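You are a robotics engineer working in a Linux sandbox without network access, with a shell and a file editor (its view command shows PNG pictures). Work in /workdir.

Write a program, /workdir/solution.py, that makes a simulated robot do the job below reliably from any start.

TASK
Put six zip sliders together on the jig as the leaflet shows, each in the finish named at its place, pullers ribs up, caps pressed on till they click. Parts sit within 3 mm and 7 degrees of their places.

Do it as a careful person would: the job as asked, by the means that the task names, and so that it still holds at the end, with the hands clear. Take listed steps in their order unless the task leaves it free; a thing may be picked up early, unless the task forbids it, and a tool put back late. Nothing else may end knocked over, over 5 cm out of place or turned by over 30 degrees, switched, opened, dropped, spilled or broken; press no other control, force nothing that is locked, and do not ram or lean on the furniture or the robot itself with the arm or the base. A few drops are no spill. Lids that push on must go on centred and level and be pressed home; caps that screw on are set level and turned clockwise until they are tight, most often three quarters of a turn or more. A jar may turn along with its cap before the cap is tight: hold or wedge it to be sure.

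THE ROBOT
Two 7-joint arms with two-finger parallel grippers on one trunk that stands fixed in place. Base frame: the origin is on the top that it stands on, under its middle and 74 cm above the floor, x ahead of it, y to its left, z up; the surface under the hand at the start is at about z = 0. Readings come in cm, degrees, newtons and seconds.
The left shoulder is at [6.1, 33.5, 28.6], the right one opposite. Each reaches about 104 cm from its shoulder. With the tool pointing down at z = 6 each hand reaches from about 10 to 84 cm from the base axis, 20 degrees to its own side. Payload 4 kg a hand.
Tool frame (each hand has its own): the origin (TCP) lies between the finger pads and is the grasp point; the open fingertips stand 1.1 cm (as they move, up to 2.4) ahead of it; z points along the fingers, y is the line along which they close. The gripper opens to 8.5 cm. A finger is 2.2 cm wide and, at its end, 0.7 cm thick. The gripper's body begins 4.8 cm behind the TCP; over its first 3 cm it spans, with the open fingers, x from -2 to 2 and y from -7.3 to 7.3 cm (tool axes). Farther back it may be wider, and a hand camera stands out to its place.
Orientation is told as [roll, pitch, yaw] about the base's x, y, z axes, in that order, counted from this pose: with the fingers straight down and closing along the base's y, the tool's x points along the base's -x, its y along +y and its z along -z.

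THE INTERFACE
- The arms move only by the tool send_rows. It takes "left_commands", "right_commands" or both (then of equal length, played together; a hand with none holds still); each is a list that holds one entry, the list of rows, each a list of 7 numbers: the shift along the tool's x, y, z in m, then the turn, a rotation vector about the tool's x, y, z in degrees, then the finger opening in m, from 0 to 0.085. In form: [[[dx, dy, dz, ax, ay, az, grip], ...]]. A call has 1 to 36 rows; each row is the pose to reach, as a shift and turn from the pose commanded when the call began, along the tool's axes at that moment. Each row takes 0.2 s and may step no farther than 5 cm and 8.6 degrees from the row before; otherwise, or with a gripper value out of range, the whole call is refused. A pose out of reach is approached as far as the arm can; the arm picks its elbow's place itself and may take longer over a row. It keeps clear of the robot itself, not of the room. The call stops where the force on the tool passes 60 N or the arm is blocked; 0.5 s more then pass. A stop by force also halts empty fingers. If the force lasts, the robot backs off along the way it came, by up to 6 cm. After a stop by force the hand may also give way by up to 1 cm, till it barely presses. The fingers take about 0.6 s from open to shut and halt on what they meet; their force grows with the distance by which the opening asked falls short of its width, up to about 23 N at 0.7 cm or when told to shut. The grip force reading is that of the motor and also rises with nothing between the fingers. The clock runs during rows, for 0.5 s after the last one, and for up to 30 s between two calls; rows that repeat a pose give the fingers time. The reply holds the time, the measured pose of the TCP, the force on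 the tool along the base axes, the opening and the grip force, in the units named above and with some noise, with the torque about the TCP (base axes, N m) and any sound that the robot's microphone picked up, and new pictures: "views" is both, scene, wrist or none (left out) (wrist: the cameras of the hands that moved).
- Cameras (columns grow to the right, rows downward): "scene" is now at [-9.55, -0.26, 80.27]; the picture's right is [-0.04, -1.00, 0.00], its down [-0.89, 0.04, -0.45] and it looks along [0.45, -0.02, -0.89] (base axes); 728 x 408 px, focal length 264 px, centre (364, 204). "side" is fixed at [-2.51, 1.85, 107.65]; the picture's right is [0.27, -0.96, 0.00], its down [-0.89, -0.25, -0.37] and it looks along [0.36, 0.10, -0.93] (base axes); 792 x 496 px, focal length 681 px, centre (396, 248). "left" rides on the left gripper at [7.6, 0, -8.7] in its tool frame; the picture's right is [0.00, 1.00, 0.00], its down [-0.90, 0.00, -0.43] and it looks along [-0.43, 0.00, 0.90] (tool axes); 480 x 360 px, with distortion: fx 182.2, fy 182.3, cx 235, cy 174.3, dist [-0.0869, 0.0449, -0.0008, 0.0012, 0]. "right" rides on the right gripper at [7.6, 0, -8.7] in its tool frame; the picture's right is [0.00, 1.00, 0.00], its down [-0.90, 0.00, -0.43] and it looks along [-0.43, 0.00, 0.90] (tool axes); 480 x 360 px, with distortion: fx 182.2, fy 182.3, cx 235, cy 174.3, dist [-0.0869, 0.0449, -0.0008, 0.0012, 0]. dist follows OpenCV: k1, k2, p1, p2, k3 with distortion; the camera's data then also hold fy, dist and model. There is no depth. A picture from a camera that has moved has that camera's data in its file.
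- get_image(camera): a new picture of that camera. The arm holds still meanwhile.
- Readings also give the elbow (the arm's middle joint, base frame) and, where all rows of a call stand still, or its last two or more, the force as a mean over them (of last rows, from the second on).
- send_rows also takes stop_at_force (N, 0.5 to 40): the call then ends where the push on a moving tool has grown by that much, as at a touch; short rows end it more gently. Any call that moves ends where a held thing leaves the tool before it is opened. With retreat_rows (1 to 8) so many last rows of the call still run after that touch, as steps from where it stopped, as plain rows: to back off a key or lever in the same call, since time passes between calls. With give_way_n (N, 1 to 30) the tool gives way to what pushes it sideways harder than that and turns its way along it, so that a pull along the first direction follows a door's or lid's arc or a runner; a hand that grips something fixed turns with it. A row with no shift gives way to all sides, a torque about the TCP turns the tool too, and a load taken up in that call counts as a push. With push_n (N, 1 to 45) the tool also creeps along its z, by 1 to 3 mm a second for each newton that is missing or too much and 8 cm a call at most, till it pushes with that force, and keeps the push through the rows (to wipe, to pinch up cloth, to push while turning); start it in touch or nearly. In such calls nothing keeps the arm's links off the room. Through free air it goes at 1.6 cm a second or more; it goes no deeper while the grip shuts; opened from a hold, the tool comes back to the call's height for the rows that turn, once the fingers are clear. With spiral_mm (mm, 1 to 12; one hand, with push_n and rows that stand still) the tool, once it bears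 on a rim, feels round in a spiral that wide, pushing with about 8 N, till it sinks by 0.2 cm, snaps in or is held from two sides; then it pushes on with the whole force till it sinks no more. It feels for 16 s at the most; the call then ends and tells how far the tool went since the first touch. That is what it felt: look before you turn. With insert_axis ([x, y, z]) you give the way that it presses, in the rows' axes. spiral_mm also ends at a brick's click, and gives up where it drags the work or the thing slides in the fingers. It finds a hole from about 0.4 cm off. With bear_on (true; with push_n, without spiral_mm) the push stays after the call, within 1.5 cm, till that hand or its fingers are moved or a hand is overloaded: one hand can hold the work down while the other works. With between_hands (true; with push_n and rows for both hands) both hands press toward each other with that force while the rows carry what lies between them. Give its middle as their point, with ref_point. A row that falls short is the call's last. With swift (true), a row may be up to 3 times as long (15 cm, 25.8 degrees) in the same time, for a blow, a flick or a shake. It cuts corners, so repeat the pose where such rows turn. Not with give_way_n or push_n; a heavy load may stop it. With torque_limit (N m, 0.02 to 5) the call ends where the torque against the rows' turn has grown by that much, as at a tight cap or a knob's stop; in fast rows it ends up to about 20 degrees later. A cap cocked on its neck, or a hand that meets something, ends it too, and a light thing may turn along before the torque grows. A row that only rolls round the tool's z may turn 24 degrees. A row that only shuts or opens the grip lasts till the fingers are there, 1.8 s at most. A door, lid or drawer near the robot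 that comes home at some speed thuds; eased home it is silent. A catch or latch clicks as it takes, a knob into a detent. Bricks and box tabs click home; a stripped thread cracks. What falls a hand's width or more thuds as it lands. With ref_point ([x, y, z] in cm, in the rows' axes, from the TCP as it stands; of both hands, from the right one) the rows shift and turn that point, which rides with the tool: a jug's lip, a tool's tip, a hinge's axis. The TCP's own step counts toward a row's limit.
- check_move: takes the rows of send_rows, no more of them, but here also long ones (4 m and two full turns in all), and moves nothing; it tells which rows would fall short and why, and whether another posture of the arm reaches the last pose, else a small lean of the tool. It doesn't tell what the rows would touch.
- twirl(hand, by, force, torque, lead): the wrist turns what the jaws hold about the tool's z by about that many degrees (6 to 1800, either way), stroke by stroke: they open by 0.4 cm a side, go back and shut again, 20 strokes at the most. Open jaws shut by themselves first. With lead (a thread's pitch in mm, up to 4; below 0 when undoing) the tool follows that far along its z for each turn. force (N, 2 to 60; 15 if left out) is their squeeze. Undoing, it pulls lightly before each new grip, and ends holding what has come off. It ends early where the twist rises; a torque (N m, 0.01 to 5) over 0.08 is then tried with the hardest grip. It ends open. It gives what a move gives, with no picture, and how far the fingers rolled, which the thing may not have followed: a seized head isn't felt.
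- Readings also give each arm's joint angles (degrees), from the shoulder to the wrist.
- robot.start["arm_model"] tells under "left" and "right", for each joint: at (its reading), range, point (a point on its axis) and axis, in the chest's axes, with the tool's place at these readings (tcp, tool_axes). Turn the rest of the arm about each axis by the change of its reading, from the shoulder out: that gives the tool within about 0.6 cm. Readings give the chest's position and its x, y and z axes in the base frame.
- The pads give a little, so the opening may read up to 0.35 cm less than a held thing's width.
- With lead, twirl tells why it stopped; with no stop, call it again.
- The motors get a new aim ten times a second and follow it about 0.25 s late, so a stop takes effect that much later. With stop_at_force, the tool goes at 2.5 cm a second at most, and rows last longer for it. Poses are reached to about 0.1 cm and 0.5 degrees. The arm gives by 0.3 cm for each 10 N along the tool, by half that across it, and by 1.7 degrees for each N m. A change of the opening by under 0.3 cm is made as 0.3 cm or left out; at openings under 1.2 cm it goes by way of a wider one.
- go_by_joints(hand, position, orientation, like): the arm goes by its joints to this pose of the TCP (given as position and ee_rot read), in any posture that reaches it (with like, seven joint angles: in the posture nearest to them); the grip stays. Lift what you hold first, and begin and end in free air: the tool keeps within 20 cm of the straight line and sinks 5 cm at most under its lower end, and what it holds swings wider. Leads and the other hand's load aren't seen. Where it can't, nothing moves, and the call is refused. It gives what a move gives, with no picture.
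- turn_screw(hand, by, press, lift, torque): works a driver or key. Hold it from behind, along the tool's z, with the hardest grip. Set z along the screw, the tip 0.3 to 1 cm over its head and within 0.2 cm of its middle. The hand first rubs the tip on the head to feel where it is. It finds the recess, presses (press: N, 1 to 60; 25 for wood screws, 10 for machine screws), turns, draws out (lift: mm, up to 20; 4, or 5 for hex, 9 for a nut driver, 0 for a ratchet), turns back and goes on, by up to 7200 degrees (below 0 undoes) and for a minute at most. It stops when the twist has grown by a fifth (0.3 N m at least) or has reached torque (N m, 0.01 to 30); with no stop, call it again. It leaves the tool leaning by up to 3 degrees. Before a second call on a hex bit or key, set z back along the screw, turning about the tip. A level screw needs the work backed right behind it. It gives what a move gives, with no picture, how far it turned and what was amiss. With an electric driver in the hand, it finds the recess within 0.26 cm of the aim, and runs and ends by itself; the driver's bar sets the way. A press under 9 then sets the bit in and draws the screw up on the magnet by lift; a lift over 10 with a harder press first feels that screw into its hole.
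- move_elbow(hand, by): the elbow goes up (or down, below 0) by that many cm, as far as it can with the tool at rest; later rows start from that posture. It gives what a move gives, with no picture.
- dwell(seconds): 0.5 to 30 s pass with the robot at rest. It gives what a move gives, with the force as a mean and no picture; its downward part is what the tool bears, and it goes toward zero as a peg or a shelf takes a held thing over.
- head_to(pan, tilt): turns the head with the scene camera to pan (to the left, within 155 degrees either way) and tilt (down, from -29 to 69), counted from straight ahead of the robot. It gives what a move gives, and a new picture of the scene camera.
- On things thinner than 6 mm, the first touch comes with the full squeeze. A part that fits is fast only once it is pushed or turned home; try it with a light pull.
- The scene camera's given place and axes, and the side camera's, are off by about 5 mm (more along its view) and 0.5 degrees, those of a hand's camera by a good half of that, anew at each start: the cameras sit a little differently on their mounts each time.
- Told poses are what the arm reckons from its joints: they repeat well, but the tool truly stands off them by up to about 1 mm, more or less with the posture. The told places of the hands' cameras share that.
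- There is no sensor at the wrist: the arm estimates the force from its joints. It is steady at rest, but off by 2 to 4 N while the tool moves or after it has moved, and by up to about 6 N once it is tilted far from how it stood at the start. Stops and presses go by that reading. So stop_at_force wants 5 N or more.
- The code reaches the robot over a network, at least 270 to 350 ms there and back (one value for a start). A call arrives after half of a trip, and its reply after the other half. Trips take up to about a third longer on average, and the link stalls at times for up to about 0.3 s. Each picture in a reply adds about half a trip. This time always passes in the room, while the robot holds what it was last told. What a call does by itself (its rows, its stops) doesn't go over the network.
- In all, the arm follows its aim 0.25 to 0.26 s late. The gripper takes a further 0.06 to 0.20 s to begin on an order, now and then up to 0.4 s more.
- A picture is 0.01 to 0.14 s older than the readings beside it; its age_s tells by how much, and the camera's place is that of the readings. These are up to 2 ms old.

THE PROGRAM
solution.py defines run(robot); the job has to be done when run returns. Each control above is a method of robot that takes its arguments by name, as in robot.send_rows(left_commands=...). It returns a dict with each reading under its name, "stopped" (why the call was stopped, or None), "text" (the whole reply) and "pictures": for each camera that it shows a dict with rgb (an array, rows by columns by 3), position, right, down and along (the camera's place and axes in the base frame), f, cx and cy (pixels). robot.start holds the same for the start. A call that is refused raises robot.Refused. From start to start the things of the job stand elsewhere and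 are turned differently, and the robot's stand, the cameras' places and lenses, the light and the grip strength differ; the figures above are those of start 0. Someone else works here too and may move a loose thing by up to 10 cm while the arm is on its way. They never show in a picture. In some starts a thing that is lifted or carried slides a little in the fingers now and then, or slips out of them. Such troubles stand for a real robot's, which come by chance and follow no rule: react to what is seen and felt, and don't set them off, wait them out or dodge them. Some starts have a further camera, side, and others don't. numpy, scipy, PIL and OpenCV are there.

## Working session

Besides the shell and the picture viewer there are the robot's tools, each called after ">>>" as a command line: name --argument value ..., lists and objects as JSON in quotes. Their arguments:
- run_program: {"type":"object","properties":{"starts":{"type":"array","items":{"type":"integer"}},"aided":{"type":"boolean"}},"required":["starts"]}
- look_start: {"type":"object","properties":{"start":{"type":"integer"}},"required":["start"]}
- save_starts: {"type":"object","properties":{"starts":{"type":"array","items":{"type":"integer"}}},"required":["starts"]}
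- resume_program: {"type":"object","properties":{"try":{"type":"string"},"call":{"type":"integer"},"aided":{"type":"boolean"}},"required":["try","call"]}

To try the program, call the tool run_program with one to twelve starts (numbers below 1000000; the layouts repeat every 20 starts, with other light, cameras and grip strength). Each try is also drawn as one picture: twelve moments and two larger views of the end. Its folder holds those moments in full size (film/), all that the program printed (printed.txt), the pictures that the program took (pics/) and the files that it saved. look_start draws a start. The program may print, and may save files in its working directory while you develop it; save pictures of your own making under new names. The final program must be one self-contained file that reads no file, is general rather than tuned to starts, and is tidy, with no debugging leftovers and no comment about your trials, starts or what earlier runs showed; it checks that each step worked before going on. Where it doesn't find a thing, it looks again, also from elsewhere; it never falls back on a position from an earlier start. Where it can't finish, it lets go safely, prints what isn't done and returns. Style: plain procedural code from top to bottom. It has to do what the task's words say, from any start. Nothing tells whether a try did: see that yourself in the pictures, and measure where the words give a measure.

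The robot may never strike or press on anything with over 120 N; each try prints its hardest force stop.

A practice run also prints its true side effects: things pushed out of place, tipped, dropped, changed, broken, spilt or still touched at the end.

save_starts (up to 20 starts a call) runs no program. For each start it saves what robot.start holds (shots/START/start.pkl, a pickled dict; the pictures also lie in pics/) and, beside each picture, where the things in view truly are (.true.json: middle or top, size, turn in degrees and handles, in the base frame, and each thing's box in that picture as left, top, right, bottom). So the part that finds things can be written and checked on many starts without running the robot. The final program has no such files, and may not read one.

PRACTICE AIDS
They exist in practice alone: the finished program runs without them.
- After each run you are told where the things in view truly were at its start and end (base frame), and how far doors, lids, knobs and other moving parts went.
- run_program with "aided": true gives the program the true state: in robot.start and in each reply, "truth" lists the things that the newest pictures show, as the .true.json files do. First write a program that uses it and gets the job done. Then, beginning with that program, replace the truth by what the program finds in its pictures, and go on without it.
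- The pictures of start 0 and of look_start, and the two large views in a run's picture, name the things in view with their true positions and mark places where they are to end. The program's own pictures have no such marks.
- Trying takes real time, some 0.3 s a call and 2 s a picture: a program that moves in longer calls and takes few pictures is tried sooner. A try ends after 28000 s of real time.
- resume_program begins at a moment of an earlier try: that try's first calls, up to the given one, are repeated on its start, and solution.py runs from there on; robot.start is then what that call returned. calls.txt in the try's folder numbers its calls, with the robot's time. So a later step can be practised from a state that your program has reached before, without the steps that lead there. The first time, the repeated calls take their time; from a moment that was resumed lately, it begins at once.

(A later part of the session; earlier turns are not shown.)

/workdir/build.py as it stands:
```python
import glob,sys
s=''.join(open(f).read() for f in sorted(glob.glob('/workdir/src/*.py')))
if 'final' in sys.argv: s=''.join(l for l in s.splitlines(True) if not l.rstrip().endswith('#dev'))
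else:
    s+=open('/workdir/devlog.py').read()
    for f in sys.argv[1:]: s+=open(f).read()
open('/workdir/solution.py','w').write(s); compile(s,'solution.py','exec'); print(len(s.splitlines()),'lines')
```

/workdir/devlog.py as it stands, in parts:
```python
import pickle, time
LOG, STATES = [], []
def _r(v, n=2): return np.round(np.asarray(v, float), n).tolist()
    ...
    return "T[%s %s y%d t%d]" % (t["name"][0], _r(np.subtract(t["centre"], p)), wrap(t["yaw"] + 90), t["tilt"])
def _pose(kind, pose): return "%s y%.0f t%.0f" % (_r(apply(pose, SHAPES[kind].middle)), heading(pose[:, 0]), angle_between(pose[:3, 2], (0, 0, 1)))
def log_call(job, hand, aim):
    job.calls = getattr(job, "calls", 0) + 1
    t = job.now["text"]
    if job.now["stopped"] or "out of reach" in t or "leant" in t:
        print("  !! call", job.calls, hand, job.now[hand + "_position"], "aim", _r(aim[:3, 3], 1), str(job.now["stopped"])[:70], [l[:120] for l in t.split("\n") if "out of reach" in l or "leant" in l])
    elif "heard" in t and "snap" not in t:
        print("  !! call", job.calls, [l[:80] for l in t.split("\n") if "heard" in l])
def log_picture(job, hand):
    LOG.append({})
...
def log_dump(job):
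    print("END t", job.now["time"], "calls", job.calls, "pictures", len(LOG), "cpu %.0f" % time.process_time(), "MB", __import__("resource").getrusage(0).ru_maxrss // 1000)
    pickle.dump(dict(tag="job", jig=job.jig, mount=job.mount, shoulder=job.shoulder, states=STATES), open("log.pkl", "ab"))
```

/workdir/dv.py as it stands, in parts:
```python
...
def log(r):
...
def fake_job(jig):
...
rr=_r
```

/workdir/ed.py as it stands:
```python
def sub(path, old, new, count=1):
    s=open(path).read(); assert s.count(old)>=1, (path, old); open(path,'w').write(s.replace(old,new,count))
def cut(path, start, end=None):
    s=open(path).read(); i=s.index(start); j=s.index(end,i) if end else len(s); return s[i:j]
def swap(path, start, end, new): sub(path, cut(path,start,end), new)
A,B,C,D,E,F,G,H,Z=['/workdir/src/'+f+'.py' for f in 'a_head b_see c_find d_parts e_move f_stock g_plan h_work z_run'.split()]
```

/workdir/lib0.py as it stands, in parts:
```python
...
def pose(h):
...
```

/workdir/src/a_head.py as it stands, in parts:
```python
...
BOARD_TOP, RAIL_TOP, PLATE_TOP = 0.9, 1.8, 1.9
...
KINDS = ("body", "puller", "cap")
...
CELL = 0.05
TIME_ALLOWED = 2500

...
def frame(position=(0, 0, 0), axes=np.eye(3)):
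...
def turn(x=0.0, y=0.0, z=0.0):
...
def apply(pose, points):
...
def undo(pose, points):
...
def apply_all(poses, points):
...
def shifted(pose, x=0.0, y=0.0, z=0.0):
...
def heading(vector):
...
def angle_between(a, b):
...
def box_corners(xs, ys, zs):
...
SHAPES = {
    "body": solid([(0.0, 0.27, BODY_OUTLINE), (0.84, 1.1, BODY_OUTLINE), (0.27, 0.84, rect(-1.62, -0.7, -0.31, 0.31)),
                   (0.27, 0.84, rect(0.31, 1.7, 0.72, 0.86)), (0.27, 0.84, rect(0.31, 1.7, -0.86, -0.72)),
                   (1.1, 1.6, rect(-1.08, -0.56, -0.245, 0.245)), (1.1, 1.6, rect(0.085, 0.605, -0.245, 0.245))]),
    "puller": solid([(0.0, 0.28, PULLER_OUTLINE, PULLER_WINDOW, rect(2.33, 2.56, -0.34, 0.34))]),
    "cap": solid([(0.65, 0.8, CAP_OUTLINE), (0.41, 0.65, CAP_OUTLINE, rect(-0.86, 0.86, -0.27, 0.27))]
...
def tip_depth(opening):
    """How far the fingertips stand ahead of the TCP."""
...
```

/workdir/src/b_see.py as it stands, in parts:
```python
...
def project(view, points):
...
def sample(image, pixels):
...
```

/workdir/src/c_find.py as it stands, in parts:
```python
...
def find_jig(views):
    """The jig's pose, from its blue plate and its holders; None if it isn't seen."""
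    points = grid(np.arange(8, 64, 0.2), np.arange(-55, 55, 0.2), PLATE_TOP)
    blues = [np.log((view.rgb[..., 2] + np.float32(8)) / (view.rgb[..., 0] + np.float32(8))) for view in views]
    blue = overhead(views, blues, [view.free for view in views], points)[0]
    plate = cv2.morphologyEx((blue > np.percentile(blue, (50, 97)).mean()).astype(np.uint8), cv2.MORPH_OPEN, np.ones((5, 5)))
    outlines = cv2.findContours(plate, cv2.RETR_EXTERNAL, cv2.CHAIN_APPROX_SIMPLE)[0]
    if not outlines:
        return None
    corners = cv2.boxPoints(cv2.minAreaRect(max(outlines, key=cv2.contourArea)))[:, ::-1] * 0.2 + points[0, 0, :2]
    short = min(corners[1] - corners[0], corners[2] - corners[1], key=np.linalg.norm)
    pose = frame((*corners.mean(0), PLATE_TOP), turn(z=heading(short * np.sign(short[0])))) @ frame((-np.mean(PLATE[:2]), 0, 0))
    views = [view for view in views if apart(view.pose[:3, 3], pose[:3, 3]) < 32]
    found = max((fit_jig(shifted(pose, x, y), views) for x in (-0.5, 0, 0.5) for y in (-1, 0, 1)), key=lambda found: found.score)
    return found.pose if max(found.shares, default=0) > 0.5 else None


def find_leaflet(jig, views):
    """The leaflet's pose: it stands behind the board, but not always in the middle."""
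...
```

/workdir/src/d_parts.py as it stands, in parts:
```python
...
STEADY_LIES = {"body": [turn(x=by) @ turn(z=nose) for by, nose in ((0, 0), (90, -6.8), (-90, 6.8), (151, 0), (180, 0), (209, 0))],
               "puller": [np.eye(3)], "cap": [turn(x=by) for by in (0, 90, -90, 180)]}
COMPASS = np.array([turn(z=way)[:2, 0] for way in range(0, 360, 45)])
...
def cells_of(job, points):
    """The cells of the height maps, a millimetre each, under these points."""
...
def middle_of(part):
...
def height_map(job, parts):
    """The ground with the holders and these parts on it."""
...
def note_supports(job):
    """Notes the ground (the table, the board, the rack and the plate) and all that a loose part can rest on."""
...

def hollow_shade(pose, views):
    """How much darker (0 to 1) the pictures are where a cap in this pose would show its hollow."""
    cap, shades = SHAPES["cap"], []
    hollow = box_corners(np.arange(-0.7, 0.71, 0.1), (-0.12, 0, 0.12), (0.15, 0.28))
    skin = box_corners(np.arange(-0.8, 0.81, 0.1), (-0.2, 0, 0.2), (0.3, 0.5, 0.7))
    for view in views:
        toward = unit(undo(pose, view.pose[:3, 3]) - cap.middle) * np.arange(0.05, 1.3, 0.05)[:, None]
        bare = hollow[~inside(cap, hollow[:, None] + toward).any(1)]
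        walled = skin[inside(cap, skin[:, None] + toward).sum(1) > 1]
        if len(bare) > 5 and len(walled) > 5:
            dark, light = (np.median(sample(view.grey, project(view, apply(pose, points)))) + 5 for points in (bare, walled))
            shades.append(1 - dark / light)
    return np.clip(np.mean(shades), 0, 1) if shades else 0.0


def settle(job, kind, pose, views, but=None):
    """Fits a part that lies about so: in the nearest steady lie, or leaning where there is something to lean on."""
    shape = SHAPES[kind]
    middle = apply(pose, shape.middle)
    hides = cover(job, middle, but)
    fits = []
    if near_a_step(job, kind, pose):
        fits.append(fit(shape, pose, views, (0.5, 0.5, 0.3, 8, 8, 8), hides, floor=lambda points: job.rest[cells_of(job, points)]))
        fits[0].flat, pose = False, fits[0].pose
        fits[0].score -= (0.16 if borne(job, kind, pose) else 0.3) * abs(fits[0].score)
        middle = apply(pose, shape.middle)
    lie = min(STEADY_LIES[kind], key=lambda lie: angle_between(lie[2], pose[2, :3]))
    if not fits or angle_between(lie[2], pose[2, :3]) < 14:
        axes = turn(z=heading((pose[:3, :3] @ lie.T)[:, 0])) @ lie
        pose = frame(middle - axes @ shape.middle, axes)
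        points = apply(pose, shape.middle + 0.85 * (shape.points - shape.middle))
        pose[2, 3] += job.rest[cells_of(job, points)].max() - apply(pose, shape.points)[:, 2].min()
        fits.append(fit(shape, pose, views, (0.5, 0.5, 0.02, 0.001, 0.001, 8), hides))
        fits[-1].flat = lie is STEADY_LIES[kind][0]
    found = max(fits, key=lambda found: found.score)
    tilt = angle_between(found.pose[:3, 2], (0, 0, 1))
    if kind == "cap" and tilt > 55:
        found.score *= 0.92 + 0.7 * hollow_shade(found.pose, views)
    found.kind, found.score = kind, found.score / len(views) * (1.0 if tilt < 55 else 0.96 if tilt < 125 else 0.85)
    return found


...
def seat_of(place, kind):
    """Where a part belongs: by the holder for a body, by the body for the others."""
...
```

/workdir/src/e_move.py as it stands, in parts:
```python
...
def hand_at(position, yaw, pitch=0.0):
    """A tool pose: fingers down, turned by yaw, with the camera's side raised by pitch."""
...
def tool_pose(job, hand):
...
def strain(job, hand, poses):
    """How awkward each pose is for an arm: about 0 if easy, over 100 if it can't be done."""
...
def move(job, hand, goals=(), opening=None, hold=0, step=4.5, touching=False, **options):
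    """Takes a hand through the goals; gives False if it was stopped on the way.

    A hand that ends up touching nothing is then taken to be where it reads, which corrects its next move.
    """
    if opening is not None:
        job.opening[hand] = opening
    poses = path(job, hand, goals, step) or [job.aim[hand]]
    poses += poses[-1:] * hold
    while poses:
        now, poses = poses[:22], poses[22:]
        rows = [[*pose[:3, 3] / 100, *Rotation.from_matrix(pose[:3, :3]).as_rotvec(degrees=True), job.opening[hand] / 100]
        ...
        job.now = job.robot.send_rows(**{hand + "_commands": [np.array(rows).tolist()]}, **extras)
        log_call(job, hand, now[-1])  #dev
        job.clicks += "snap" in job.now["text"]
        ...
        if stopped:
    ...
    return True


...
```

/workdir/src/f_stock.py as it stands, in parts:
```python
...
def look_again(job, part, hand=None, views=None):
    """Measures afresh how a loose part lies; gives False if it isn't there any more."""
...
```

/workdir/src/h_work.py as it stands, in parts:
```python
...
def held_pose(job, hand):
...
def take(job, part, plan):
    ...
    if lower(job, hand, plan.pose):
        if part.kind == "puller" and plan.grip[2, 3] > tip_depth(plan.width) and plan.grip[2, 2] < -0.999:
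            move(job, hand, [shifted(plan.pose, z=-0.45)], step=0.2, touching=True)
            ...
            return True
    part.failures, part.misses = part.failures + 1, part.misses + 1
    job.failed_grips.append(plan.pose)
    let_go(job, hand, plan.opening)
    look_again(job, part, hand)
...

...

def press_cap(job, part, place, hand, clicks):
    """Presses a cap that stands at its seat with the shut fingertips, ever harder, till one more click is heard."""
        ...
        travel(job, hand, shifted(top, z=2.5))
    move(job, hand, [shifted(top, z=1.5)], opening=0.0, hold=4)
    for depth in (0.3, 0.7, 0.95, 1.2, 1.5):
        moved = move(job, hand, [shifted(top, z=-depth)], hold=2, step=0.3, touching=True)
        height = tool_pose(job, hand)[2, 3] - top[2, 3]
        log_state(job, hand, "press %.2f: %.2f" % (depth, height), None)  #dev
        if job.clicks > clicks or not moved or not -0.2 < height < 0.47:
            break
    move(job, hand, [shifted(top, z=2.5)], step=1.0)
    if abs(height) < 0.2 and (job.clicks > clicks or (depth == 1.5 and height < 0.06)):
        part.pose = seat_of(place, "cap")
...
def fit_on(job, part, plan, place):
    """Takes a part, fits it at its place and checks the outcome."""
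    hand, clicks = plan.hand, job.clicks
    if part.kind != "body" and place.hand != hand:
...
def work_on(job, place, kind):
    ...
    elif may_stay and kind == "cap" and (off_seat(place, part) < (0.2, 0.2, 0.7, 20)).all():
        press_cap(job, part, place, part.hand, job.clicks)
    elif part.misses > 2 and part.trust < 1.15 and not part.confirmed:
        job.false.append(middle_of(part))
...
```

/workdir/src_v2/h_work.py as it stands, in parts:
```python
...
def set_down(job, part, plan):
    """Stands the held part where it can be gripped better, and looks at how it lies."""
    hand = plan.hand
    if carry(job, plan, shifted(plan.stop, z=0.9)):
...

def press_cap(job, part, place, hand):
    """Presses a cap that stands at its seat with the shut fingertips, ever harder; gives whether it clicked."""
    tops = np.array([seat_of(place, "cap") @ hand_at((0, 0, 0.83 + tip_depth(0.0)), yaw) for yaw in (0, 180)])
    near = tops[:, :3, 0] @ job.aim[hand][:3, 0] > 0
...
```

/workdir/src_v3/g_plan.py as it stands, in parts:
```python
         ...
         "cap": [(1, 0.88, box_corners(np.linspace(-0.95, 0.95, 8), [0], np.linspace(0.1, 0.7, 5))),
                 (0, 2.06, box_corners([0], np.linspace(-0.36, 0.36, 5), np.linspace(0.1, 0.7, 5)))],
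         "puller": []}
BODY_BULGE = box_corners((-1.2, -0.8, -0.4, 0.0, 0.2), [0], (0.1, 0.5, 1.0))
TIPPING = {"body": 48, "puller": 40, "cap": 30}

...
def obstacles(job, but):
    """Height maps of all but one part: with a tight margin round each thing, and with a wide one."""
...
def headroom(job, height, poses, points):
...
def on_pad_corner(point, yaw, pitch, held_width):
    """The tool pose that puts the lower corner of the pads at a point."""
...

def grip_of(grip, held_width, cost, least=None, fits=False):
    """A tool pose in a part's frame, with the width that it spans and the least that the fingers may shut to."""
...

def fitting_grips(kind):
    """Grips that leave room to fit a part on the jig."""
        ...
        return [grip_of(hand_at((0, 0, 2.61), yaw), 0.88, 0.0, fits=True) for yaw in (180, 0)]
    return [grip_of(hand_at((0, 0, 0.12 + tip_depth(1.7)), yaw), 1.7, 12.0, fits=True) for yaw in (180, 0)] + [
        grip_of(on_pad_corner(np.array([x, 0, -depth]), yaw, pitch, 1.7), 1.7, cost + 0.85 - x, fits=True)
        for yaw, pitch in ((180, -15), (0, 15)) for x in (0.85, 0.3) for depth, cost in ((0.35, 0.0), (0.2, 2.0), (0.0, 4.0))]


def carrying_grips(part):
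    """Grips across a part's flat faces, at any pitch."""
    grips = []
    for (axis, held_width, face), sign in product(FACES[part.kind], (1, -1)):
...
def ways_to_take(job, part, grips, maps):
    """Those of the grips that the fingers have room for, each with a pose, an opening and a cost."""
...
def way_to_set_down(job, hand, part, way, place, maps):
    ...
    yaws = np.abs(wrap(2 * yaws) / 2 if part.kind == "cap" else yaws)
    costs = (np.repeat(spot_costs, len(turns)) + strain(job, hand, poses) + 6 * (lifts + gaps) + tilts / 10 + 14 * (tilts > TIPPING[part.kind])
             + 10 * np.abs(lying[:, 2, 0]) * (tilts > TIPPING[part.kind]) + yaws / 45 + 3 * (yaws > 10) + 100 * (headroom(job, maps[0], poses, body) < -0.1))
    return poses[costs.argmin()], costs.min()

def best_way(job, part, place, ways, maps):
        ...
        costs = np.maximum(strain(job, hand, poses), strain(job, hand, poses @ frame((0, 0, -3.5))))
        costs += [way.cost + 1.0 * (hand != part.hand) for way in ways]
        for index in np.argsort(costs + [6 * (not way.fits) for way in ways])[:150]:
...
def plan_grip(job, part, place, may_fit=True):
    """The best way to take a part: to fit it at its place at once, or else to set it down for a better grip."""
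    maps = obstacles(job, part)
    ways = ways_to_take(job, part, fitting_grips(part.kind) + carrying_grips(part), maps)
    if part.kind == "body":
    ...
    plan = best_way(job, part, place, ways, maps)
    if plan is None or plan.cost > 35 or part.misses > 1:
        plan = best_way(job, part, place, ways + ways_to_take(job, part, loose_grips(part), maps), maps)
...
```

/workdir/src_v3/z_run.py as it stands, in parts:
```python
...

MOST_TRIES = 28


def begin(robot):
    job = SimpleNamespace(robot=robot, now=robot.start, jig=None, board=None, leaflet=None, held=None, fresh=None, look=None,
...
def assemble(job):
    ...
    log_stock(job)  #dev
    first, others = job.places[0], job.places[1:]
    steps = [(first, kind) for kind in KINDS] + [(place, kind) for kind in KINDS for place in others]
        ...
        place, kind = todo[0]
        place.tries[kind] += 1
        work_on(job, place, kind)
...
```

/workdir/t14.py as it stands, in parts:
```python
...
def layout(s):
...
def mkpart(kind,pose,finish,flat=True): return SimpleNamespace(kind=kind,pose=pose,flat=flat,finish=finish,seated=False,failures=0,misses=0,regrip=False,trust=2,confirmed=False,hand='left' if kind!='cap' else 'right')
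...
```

```bash
cd /workdir; cp -r src src_v4; cat > e13.py <<'E'
from ed import *
swap(D,'def hollow_shade','def settle','''def hollow_shows(pose, views):
    """How plainly (0 to 0.5) the pictures show the hollow or the notch that a cap in this pose turns upward."""
    def shades(view, points):
        return np.log(sample(view.rgb, project(view, apply(pose, points))) + 10.0)

    if pose[2, 2] < -0.57:
        hollow = box_corners((-0.66, -0.58, -0.5, 0.5, 0.58, 0.66), (-0.08, 0, 0.08), [0.1])
        rim = np.vstack([box_corners((-0.85, -0.65, -0.45, 0.45, 0.65, 0.85), (-0.33, 0.33), [0]), box_corners((-0.92, 0.92), (-0.2, 0.2), [0])])
        signs = [np.median(shades(view, rim).mean(1)) - np.median(shades(view, hollow).mean(1)) for view in views]
    else:
        side = [0.41 * np.sign(pose[2, 1])]
        notch = box_corners((-0.16, 0, 0.16), side, (0.1, 0.19, 0.28))
        wall = np.vstack([box_corners((-0.75, -0.55, 0.55, 0.75), side, (0.15, 0.3, 0.45)), box_corners((-0.3, 0, 0.3), side, [0.6])])
        signs = []
        for view in views:
            colour = np.median(shades(view, wall), axis=0)
            signs.append(np.abs(shades(view, notch) - colour).mean() - np.abs(shades(view, wall) - colour).mean())
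    return np.clip(np.mean(signs), 0, 0.5)


''')
swap(D,'    if kind == "cap" and tilt > 55:','    return found\n\n\ndef colour_of','''    if tilt > 55:
        found.score *= 0.72 + 1.25 * hollow_shows(found.pose, views) if kind == "cap" else 0.96 if tilt < 125 else 0.85
    found.kind, found.score = kind, found.score / len(views)
''')
sub(G,'''(0.1, 0.7, 5)))],
         "puller": []}''','''(0.1, 0.7, 5)))]}''')
sub(G,'TIPPING = {"body": 48, "puller": 40, "cap": 30}','TIPPING = {"body": (48, 100), "puller": (40, 40), "cap": (28, 112)}  # let go at less tilt, a part falls upright, or on its side')
sub(G,'''    """Grips across a part's flat faces, at any pitch."""
''','''    """Grips across a part's flat faces, at any pitch; a puller's are those on its ends."""
    if part.kind == "puller":
        return [grip_of(hand_at((0, y, 0.12 + tip_depth(6.0)), yaw), 6.0, 13 + abs(y)) for yaw in (90, -90) for y in (-0.6, -0.3, 0, 0.3, 0.6)]
''')
swap(G,'    costs = (np.repeat(spot_costs','    return poses[costs.argmin()]','''    to_turn = (tilts[:, None] > TIPPING[part.kind]).sum(1)
    costs = (np.repeat(spot_costs, len(turns)) + strain(job, hand, poses) + 6 * (lifts + gaps) + tilts / 10 + 22 * to_turn
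             + 20 * np.abs(lying[:, 2, 0]) * (to_turn > 0) + yaws / 45 + 3 * (yaws > 10) + 100 * (headroom(job, maps[0], poses, body) < -0.1))
''')
sub(G,'plan.cost > 35 or','plan.cost > 35 + 30 * (part.pose[2, 2] < -0.5) or')
swap(H,'def press_cap','    tops =','''def press_cap(job, part, place, hand):
    """Presses a cap that stands at its seat with the shut fingertips, ever harder, till it clicks and is down."""
''')
sub(H,'''opening=0.0, hold=4)
    for depth''','''opening=0.0, hold=4)
    clicks = job.clicks
    for depth''')
sub(H,'if job.clicks > clicks or not moved','if (job.clicks > clicks and height < 0.05) or not moved')
sub(H,'(depth == 1.5 and height < 0.06)','(depth == 1.5 and height < 0.08)')
sub(H,'hand, clicks = plan.hand, job.clicks','hand = plan.hand')
sub(H,'press_cap(job, part, place, hand, clicks)','press_cap(job, part, place, hand)')
sub(H,'part.hand, job.clicks)','part.hand)')
swap(Z,'    first, others =','        place.tries[kind] += 1','''    steps = [(places, kind) for places in (job.places[:1], job.places[1:]) for kind in KINDS]
    while job.now["time"] < TIME_ALLOWED:
        todo = [(number, place, kind) for number, (places, kind) in enumerate(steps) for place in places
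                if len(place.parts) == KINDS.index(kind) and place.tries[kind] < MOST_TRIES]
        if not todo:
            return
        _, place, kind = min(todo, key=lambda step: (step[0], step[1].tries[step[2]] // 8))
''')
sub(H,'''        part.failures, part.misses = part.failures + 1, part.misses + 1
        look_again(job, part)
''','''        part.failures, part.misses, place.tries[kind] = part.failures + 1, part.misses + 1, place.tries[kind] + 3
        look_again(job, part)
''')
sub('devlog.py','''    elif "heard" in t and "snap" not in t:
        print("  !! call", job.calls, [l[:80] for l in t.split("\\n") if "heard" in l])''','''    elif "heard" in t or "snap" in t:
        print("  !! call", job.calls, [l[:120] for l in t.split("\\n") if "heard" in l or "snap" in l])
    ARM.append((job.calls, hand, tool_pose(job, hand), job.now[hand + "_joint angles"], job.now[hand + "_elbow"], getattr(job, "rows", None))); job.rows = None''')
sub('devlog.py','LOG, STATES = [], []','LOG, STATES, ARM = [], [], []')
sub('devlog.py','states=STATES','states=STATES, arm=ARM, model=job.robot.start.get("arm_model")')
sub(E,'''        log_call(job, hand, now[-1])  #dev''','''        job.rows = np.array(now, np.float32)  #dev
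        log_call(job, hand, now[-1])  #dev''')
E
python e13.py; python build.py
cat > t31.py <<'E'
# planner coverage on random resting poses
from t14 import *
rng=np.random.default_rng(int(sys.argv[1])); kind=sys.argv[2]; N=int(sys.argv[3])
n=0
while n<N:
    s=rng.integers(20); jig,T=layout(s); job=fake_job(jig)
    stage=KINDS.index(kind)
    for pl in job.places[:-1]:
        for k in KINDS[:stage+(rng.random()<.5)]:
            p=mkpart(k,seat_of(pl,k),pl.finish); p.seated=True; pl.parts[k]=p; job.parts.append(p)
    pl=job.places[-1]
    for k in KINDS[:stage]:
        p=mkpart(k,seat_of(pl,k),pl.finish); p.seated=True; pl.parts[k]=p; job.parts.append(p)
    note_supports(job); H=height_map(job,job.parts)
    for _ in range(200):
        li=rng.integers(len(STEADY_LIES[kind])); ax=turn(z=rng.uniform(0,360))@STEADY_LIES[kind][li]
        c=apply(jig,(rng.uniform(-14,16),rng.uniform(-22,22),0)); pose=frame(c-ax@SHAPES[kind].middle,ax); pts=apply(pose,SHAPES[kind].points)
        h=H[cells_of(job,pts)]
        if np.ptp(h)<.01 and h[0]<2: break
    pose[2,3]+=h[0]-pts[:,2].min(); p=mkpart(kind,pose,'gold',li==0); job.parts.append(p); t0=time.time(); plan=plan_grip(job,p,pl); n+=1
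    tilt=angle_between(pose[:3,2],(0,0,1)); stop=plan and plan.stop is not None and angle_between((plan.stop@np.linalg.inv(plan.grip))[:3,2],(0,0,1))
    good=plan and (not stop or sum(stop>t for t in TIPPING[kind])<max(1,sum(tilt>t for t in TIPPING[kind])))
    print('ok ' if good else 'BAD',s,rr(undo(jig,middle_of(p)),1),'y%.0f t%.0f'%(heading(pose[:,0]),tilt),plan and '%s w%.1f %s cost %.0f lean %.0f -> t%.0f lean %.0f'%(plan.hand,plan.width,'L'*(plan.least==.7),plan.cost,angle_between(plan.pose[:3,2],(0,0,-1)),stop or 0,stop and angle_between(plan.stop[:3,2],(0,0,-1))),'%.0fs'%(time.time()-t0),flush=True)
E
(python t31.py 0 cap 70 > /tmp/c.txt & python t31.py 1 body 50 > /tmp/b.txt; python t31.py 2 puller 80 > /tmp/p.txt; wait); for f in c b p; do echo $f; grep -c ok /tmp/$f.txt; grep BAD /tmp/$f.txt; done; grep -v " t0 " /tmp/c.txt | head -24; grep -v " t0 " /tmp/b.txt | head -16;  grep w6 /tmp/p.txt | head -5
```

```text
1710 lines
c
65
BAD 5 [1.4, 18.9, -0.6] y-87 t90 right w1.0 L cost 54 lean 17 -> t73 lean 0 2s
BAD 2 [15.3, 12.1, -0.6] y176 t90 right w1.0 L cost 56 lean 17 -> t73 lean 1 1s
BAD 8 [-4.5, -14.0, 0.4] y-2 t90 right w1.0 L cost 55 lean 17 -> t73 lean 0 2s
BAD 4 [-2.7, -0.3, 0.4] y114 t90 right w1.0 L cost 56 lean 35 -> t91 lean 30 2s
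BAD 16 [15.6, -3.7, -0.6] y151 t90 right w1.0 L cost 57 lean 17 -> t73 lean 0 1s
b
49
BAD 13 [-1.0, -21.8, -0.2] y-52 t151 right w3.4  cost 70 lean 0 -> t121 lean 30 2s
p
75
BAD 16 [15.2, -10.2, -0.9] y-94 t0 None 0s
BAD 6 [8.1, -14.1, -0.9] y65 t0 None 0s
BAD 14 [7.8, 6.0, -0.9] y-64 t0 None 0s
BAD 8 [-1.0, 5.4, 0.1] y166 t0 None 0s
BAD 0 [15.4, 4.2, -0.9] y-82 t0 None 0s
ok  17 [7.9, 1.9, -0.6] y-142 t90 right w2.1  cost 32 lean 40 -> t24 lean 26 1s
ok  11 [11.9, 1.8, -0.6] y63 t180 left w2.2 L cost 78 lean 20 -> t105 lean 55 2s
ok  1 [-2.5, 21.9, -0.6] y-138 t90 right w2.1  cost 24 lean 0 -> t25 lean 65 1s
ok  16 [-4.3, 4.1, 0.4] y-154 t90 right w2.1  cost 25 lean 10 -> t25 lean 55 1s
ok  10 [-8.0, -18.0, -0.6] y146 t180 right w2.1  cost 66 lean 20 -> t105 lean 55 2s
ok  7 [-0.2, 11.3, 0.4] y-18 t90 left w2.2 L cost 37 lean 35 -> t22 lean 43 1s
ok  19 [-10.6, 10.1, -0.6] y-24 t90 right w1.0 L cost 38 lean 17 -> t25 lean 64 3s
ok  14 [15.2, 17.2, -0.6] y54 t180 right w2.1  cost 61 lean 10 -> t105 lean 65 2s
ok  19 [-0.7, 19.0, -0.6] y-166 t180 right w2.1  cost 56 lean 10 -> t105 lean 65 1s
BAD 5 [1.4, 18.9, -0.6] y-87 t90 right w1.0 L cost 54 lean 17 -> t73 lean 0 2s
ok  0 [-6.2, -11.4, 0.4] y-158 t180 right w2.1  cost 57 lean 10 -> t105 lean 65 2s
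ok  19 [-13.7, -5.9, -1.5] y-61 t180 left w2.1  cost 59 lean 10 -> t105 lean 65 1s
BAD 2 [15.3, 12.1, -0.6] y176 t90 right w1.0 L cost 56 lean 17 -> t73 lean 1 1s
BAD 8 [-4.5, -14.0, 0.4] y-2 t90 right w1.0 L cost 55 lean 17 -> t73 lean 0 2s
ok  6 [-6.6, -15.8, 0.4] y-50 t180 left w2.1  cost 56 lean 10 -> t105 lean 65 2s
ok  11 [14.9, -18.8, -0.6] y-143 t90 left w2.1  cost 24 lean 0 -> t25 lean 65 2s
ok  3 [0.7, 21.5, -0.6] y-69 t90 right w2.1  cost 24 lean 10 -> t25 lean 55 1s
ok  3 [13.4, -19.1, -0.6] y-124 t90 right w2.1  cost 23 lean 10 -> t25 lean 55 1s
ok  8 [-1.3, 21.1, -0.6] y-56 t90 left w2.1  cost 21 lean 10 -> t25 lean 55 2s
ok  13 [-5.2, 11.8, 0.4] y-107 t180 right w2.1  cost 60 lean 10 -> t105 lean 65 2s
ok  11 [10.7, 17.5, -0.6] y-114 t90 right w2.1  cost 27 lean 10 -> t25 lean 55 1s
ok  18 [15.9, -6.6, -0.6] y-67 t180 right w2.1  cost 60 lean 40 -> t110 lean 30 1s
ok  10 [-5.6, -13.6, 0.4] y-99 t180 left w2.1  cost 55 lean 10 -> t105 lean 65 2s
ok  2 [-4.1, 19.5, -0.6] y131 t90 left w2.1  cost 31 lean 30 -> t24 lean 36 1s
ok  1 [-6.2, 15.0, 0.8] y-147 t180 left w3.4  cost 52 lean 30 -> t95 lean 55 2s
ok  17 [-7.5, 6.1, 1.1] y101 t90 left w3.4  cost 24 lean 7 -> t36 lean 54 2s
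ok  16 [10.8, 17.0, 0.1] y-29 t90 left w3.4  cost 22 lean 21 -> t40 lean 30 3s
ok  1 [-6.1, -3.5, 1.1] y2 t90 left w3.4  cost 19 lean 31 -> t36 lean 24 2s
ok  12 [-8.1, 21.8, 0.1] y-164 t90 right w3.4  cost 25 lean 12 -> t36 lean 44 2s
ok  6 [9.1, 1.1, 0.1] y106 t90 left w3.4  cost 20 lean 21 -> t36 lean 34 3s
ok  18 [-2.3, 20.9, -0.2] y-57 t151 left w3.4  cost 30 lean 40 -> t46 lean 65 2s
ok  4 [15.6, 11.4, -0.2] y72 t180 right w3.4  cost 58 lean 32 -> t95 lean 55 2s
ok  18 [-4.9, 22.0, 0.1] y6 t90 right w3.4  cost 24 lean 7 -> t36 lean 54 2s
ok  18 [-13.2, -2.3, -0.8] y-86 t90 left w3.4  cost 21 lean 31 -> t36 lean 24 3s
ok  7 [-9.2, 19.9, -0.2] y-155 t151 right w3.4  cost 52 lean 0 -> t96 lean 55 2s
ok  16 [14.7, 20.0, -0.2] y162 t151 left w3.4  cost 48 lean 0 -> t86 lean 65 2s
ok  0 [3.3, 20.5, 0.1] y153 t90 left w3.4  cost 20 lean 21 -> t36 lean 34 2s
ok  5 [-2.0, 19.7, 0.1] y90 t90 right w3.4  cost 27 lean 12 -> t36 lean 44 1s
ok  9 [-13.9, -5.9, -1.1] y-6 t151 left w3.4  cost 50 lean 0 -> t96 lean 55 1s
ok  13 [-2.5, 21.4, -0.2] y-130 t151 right w3.4  cost 52 lean 10 -> t86 lean 55 2s
ok  5 [10.8, -17.1, -0.9] y4 t0 left w6.0  cost 19 lean 0 -> t0 lean 0 0s
ok  5 [6.1, 17.7, -0.9] y164 t0 left w6.0  cost 20 lean 0 -> t0 lean 0 0s
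ok  12 [-4.1, 10.8, 0.1] y19 t0 left w6.0  cost 23 lean 0 -> t0 lean 0 0s
ok  0 [-5.4, 8.5, 0.1] y116 t0 left w6.0  cost 20 lean 0 -> t0 lean 0 0s
ok  19 [-13.9, 19.3, -1.8] y79 t0 right w6.0  cost 21 lean 0 -> t0 lean 0 0s
```

```bash
cd /workdir; cat > t32.py <<'E'
from t14 import *
for s,c,yaw in [(16,(15.2,-10.2,-.86),-94),(6,(8.1,-14.1,-.86),65),(14,(7.8,6,-.86),-64),(8,(-1,5.4,.14),166),(0,(15.4,4.2,-.86),-82)]:
    jig,T=layout(s); job=fake_job(jig); pl=job.places[-1]; pl.parts={"body":SimpleNamespace(pose=seat_of(pl,"body"))}
    ax=turn(z=yaw); pose=frame(apply(jig,c)-ax@SHAPES['puller'].middle,ax); p=mkpart('puller',pose,'gold'); job.parts.append(p)
    maps=obstacles(job,p); ways=ways_to_take(job,p,fitting_grips('puller')+carrying_grips(p),maps)
    print(s,len(ways),[(w.width,round(w.cost),strain(job,'left',w.pose[None]).round(),strain(job,'right',w.pose[None]).round()) for w in ways[:4]], bool(plan_grip(job,p,pl)))
E
python t32.py
```

```text
16 2 [(6.0, 17, array([103.]), array([103.])), (6.0, 17, array([103.]), array([103.]))] False
6 0 [] False
14 0 [] False
8 0 [] False
0 2 [(6.0, 17, array([103.]), array([103.])), (6.0, 17, array([103.]), array([103.]))] False
```

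```bash
cd /workdir; grep -H -A4 "PLAN.*puller.*lean 0 " runs/02[1-5]_*/printed.txt | grep -v "holder\|seat\|check" | sed 's/runs.//; s/.printed.txt//' | cut -c1-190 | head -70
```

```text
024_start41:PLAN t1243 c403 3 black puller [39.53, 1.2, 1.91] y1 t0 left w1.7 o3.3 cost 12.3 lean 0 FIT
024_start41-  shut c408 [39.71, 1.23, 4.24] F [0.4, 1.1, 8.8] w 1.67 
024_start41-  in hand p202 [0.26, 0.01, 0.0] [0.0, 1.9, 0.0] s1.9 [0.41] T[b [0.07, -0.05, -0.05] y1 t0]
024_start41-  laid c413 [28.85, -4.26, 5.53] F [1.8, -2.1, 1.2] w 1.67 
--
024_start41:PLAN t1278 c418 4 silver puller [39.49, 11.67, 1.89] y2 t0 left w1.7 o3.3 cost 12.3 lean 0 FIT
024_start41-  shut c426 [39.6, 11.69, 4.25] F [-0.2, 0.0, 9.4] w 1.67 
--
024_start41:PLAN t1322 c437 5 gold puller [39.47, -4.1, 1.93] y-2 t0 left w1.7 o3.3 cost 12.4 lean 0 FIT
024_start41-  shut c442 [39.59, -4.17, 4.24] F [0.9, 0.7, 8.0] w 1.71 
024_start41-  in hand p215 [0.11, 0.01, -0.0] [0.0, -0.4, 0.1] s4.8 [0.65] T[g [0.08, -0.05, -0.07] y0 t0]
024_start41-  laid c447 [28.83, -15.51, 5.47] F [-0.5, -0.9, 2.4] w 1.67 
--
025_start61:PLAN t1110 c401 4 silver puller [39.5, 11.7, 1.89] y2 t0 left w3.8 o4.8 cost 25.3 lean 0 stop [39.72, -14.32, 1.98] y2 t0
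025_start61-  shut c405 [38.28, 10.57, 3.7] F [8.0, -3.4, 0.2] w 1.85 
025_start61-  !! call 406 left [38.2, 10.61, 3.78] aim [37.7, 10.8, 4.4] stopped in row 2 (left hand): the force on the tool changed by as much []
025_start61-  put down c407 [38.19, 10.66, 3.77] F [4.7, -3.2, 2.2] w 1.92 
--
025_start78:PLAN t1290 c444 4 silver puller [42.1, -1.81, 1.86] y-2 t19 right w2.0 o3.6 cost 18.2 lean 0 stop [39.66, -9.55, 1.98] y-2 t0
025_start78-  shut c448 [41.09, -1.74, 4.5] F [1.6, 0.4, 0.5] w 1.72 
025_start78-  put down c451 [37.89, -9.44, 4.31] F [-1.3, -1.0, 7.3] w 1.72 
025_start78-  again p194 [39.7, -9.5] silver puller [39.58, -9.51, 1.91] y-1 t0 flat s13.3 tr3.2 [0.76, 0.76, 0.8] [0.1, 0.4] T[s [0.02, 0.01, -0.01] y0 t0]
```

```bash
cd /workdir; cat > e14.py <<'E'
from ed import *
swap(G,'def grip_of','def fitting_grips','''def grip_of(grip, held_width, cost, least=None, fits=False, pinch=False):
    """A tool pose in a part's frame, with the width that it spans and the least that the fingers may shut to.

    fits: the part can be fitted in this grip. pinch: the fingertips have to bear on the ground.
    """
    return SimpleNamespace(grip=grip, width=held_width, cost=cost, least=least or held_width - 0.4, fits=fits, pinch=pinch)


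''')
sub(G,'''    return [grip_of(hand_at((0, 0, 0.12 + tip_depth(1.7)), yaw), 1.7, 12.0, fits=True) for yaw in (180, 0)] + [
        grip_of(on_pad_corner(np.array([x, 0, -depth]), yaw, pitch, 1.7), 1.7, cost + 0.85 - x, fits=True)
        for yaw, pitch in ((180, -15), (0, 15)) for x in (0.85, 0.3) for depth, cost in ((0.35, 0.0), (0.2, 2.0), (0.0, 4.0))]
''','''    return [grip_of(on_pad_corner(np.array([x, 0, -depth]), yaw, pitch, 1.7), 1.7, cost + 0.85 - x, fits=True)
            for yaw, pitch in ((180, -15), (0, 15)) for x in (0.85, 0.3) for depth, cost in ((0.35, 0.0), (0.2, 2.0), (0.0, 4.0))]


def pinching_grips():
    """Grips on the thin sides or ends of a puller that lies on the ground."""
    grips = [grip_of(hand_at((x, 0, 0.12 + tip_depth(1.7)), yaw), 1.7, 12 + abs(x), fits=x == 0, pinch=True)
             for yaw in (180, 0) for x in (0, -0.6, 0.6, -1.2, 1.2, -1.9, 1.9)]
    for yaw in (90, -90):
        grips += [grip_of(hand_at((0, y, 0.12 + tip_depth(6.0)), yaw), 6.0, 13 + abs(y), pinch=True) for y in (-0.6, -0.3, 0, 0.3, 0.6)]
        grips += [grip_of(on_pad_corner(np.array([0, -0.45 * np.sign(yaw * pitch), 0.12]), yaw, pitch, 6.0), 6.0, 17, pinch=True) for pitch in (-14, 14)]
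    return grips
''')
sub(G,'''    """Grips across a part's flat faces, at any pitch; a puller's are those on its ends."""
    if part.kind == "puller":
        return [grip_of(hand_at((0, y, 0.12 + tip_depth(6.0)), yaw), 6.0, 13 + abs(y)) for yaw in (90, -90) for y in (-0.6, -0.3, 0, 0.3, 0.6)]
''','''    """Grips across the flat faces of a body or a cap, at any pitch."""
''')
sub(G,'fitting_grips(part.kind) + carrying_grips(part), maps)','fitting_grips(part.kind) + (pinching_grips() if part.kind == "puller" else carrying_grips(part)), maps)')
sub(H,'if part.kind == "puller" and plan.grip[2, 3] > tip_depth(plan.width) and plan.grip[2, 2] < -0.999:','if plan.pinch:')
swap(G,'    to_turn = ','    return poses[costs.argmin()]','''    to_turn = (tilts[:, None] > TIPPING[part.kind]).sum(1)
    off_ends = shape.middle + [(side * (shape.size[0] / 2 + gap), y, z) for side in (-1, 1) for gap in (0.5, 1.3) for y, z in COMPASS]
    cramped = (maps[1][cells_of(job, apply_all(lying, off_ends))] > PLATE_TOP + 0.1).any(1)
    costs = np.repeat(spot_costs, len(turns)) + strain(job, hand, poses) + 6 * (lifts + gaps) + tilts / 10 + 100 * (headroom(job, maps[0], poses, body) < -0.1)
    costs += np.where(to_turn, 22 * to_turn + 20 * np.abs(lying[:, 2, 0]) + 12 * cramped, yaws / 45 + 3 * (yaws > 10))
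''')
sub(H,'''    elif part.misses > 2 and''','''    elif place.tries[kind] == 1 and (plan is None or plan.cost > 20):
        place.tries[kind] += TRIES_IN_A_ROW
    elif part.misses > 2 and''')
sub(Z,'MOST_TRIES = 28\n\n\n','')
sub(Z,'// 8))','// TRIES_IN_A_ROW))')
sub(H,'PECKS = ','TRIES_IN_A_ROW, MOST_TRIES = 8, 40\nPECKS = ')
sub(A,'TIME_ALLOWED = 2500','TIME_ALLOWED = 2700')
E
python e14.py
cat > stress.py <<'E'


_rng = np.random.default_rng()
_skim, _move = skim, move
DROP = []
def skim(job, plan, goal):
    way = _skim(job, plan, goal)
    if _rng.random() < {"body": 0.2, "puller": 0.45, "cap": 0.3}[job.held.kind] and len(way) > 6 and getattr(job.held, "dropped", 0) < 2:
        job.held.dropped = getattr(job.held, "dropped", 0) + 1
        DROP.append(plan)
    return way
def move(job, hand, goals=(), *a, **k):
    if not DROP:
        return _move(job, hand, goals, *a, **k)
    plan = DROP.pop()
    i = int(_rng.integers(2, len(goals) - 3))
    up = _rng.uniform(0, 1.2)
    _move(job, hand, [shifted(g, z=up) for g in goals[:i]])
    print("  STRESS drop", job.held.finish, job.held.kind, _pose(job.held.kind, held_pose(job, hand)))
    _move(job, hand, [shifted(g, z=up) for g in goals[i:i + 3]], opening=plan.width + 1.3)
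    _move(job, hand, [shifted(job.aim[hand], z=1.5)])
    _move(job, hand, opening=0.0, hold=3)
    return False
E
python build.py stress.py
(python t31.py 0 cap 70 > /tmp/c.txt & python t31.py 2 puller 200 > /tmp/p.txt; wait); for f in c p; do echo $f; grep -c ok /tmp/$f.txt; grep BAD /tmp/$f.txt; done; python - <<'E'
from dv import *
for g in pinching_grips()[-7:]: print(g.grip[:3,3], apply(g.grip,[(-1.1,0,tip_depth(6.)),(1.1,0,tip_depth(6.))]).round(2).tolist())
E
```

```text
1745 lines
c
65
BAD 5 [1.4, 18.9, -0.6] y-87 t90 right w1.0 L cost 54 lean 17 -> t73 lean 0 2s
BAD 2 [15.3, 12.1, -0.6] y176 t90 right w1.0 L cost 56 lean 17 -> t73 lean 1 1s
BAD 8 [-4.5, -14.0, 0.4] y-2 t90 right w1.0 L cost 55 lean 17 -> t73 lean 0 2s
BAD 4 [-2.7, -0.3, 0.4] y114 t90 right w1.0 L cost 56 lean 35 -> t91 lean 30 2s
BAD 16 [15.6, -3.7, -0.6] y151 t90 right w1.0 L cost 57 lean 17 -> t73 lean 0 1s
p
196
BAD 8 [-1.0, 5.4, 0.1] y166 t0 None 0s
BAD 13 [-4.8, -19.0, -0.9] y25 t0 None 0s
BAD 11 [11.8, 10.7, -0.9] y-86 t0 None 0s
BAD 10 [-7.0, -20.2, -0.9] y151 t0 None 0s
[ 0.   -0.6   2.02] [[0.0, -1.7, 0.12], [-0.0, 0.5, 0.12]]
[ 0.   -0.3   2.02] [[0.0, -1.4, 0.12], [-0.0, 0.8, 0.12]]
[0.   0.   2.02] [[0.0, -1.1, 0.12], [-0.0, 1.1, 0.12]]
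[0.   0.3  2.02] [[0.0, -0.8, 0.12], [-0.0, 1.4, 0.12]]
[0.   0.6  2.02] [[0.0, -0.5, 0.12], [-0.0, 1.7, 0.12]]
[ 0.   -1.06  2.23] [[0.0, -2.58, 0.65], [0.0, -0.45, 0.12]]
[-0.    1.06  2.23] [[0.0, 0.45, 0.12], [-0.0, 2.58, 0.65]]
```

```bash
cd /workdir; python - <<'E'
from ed import *
sub(G,'-0.45 * np.sign(yaw * pitch)','0.45 * np.sign(yaw * pitch)')
E
python build.py stress.py
```

```text
1745 lines
```

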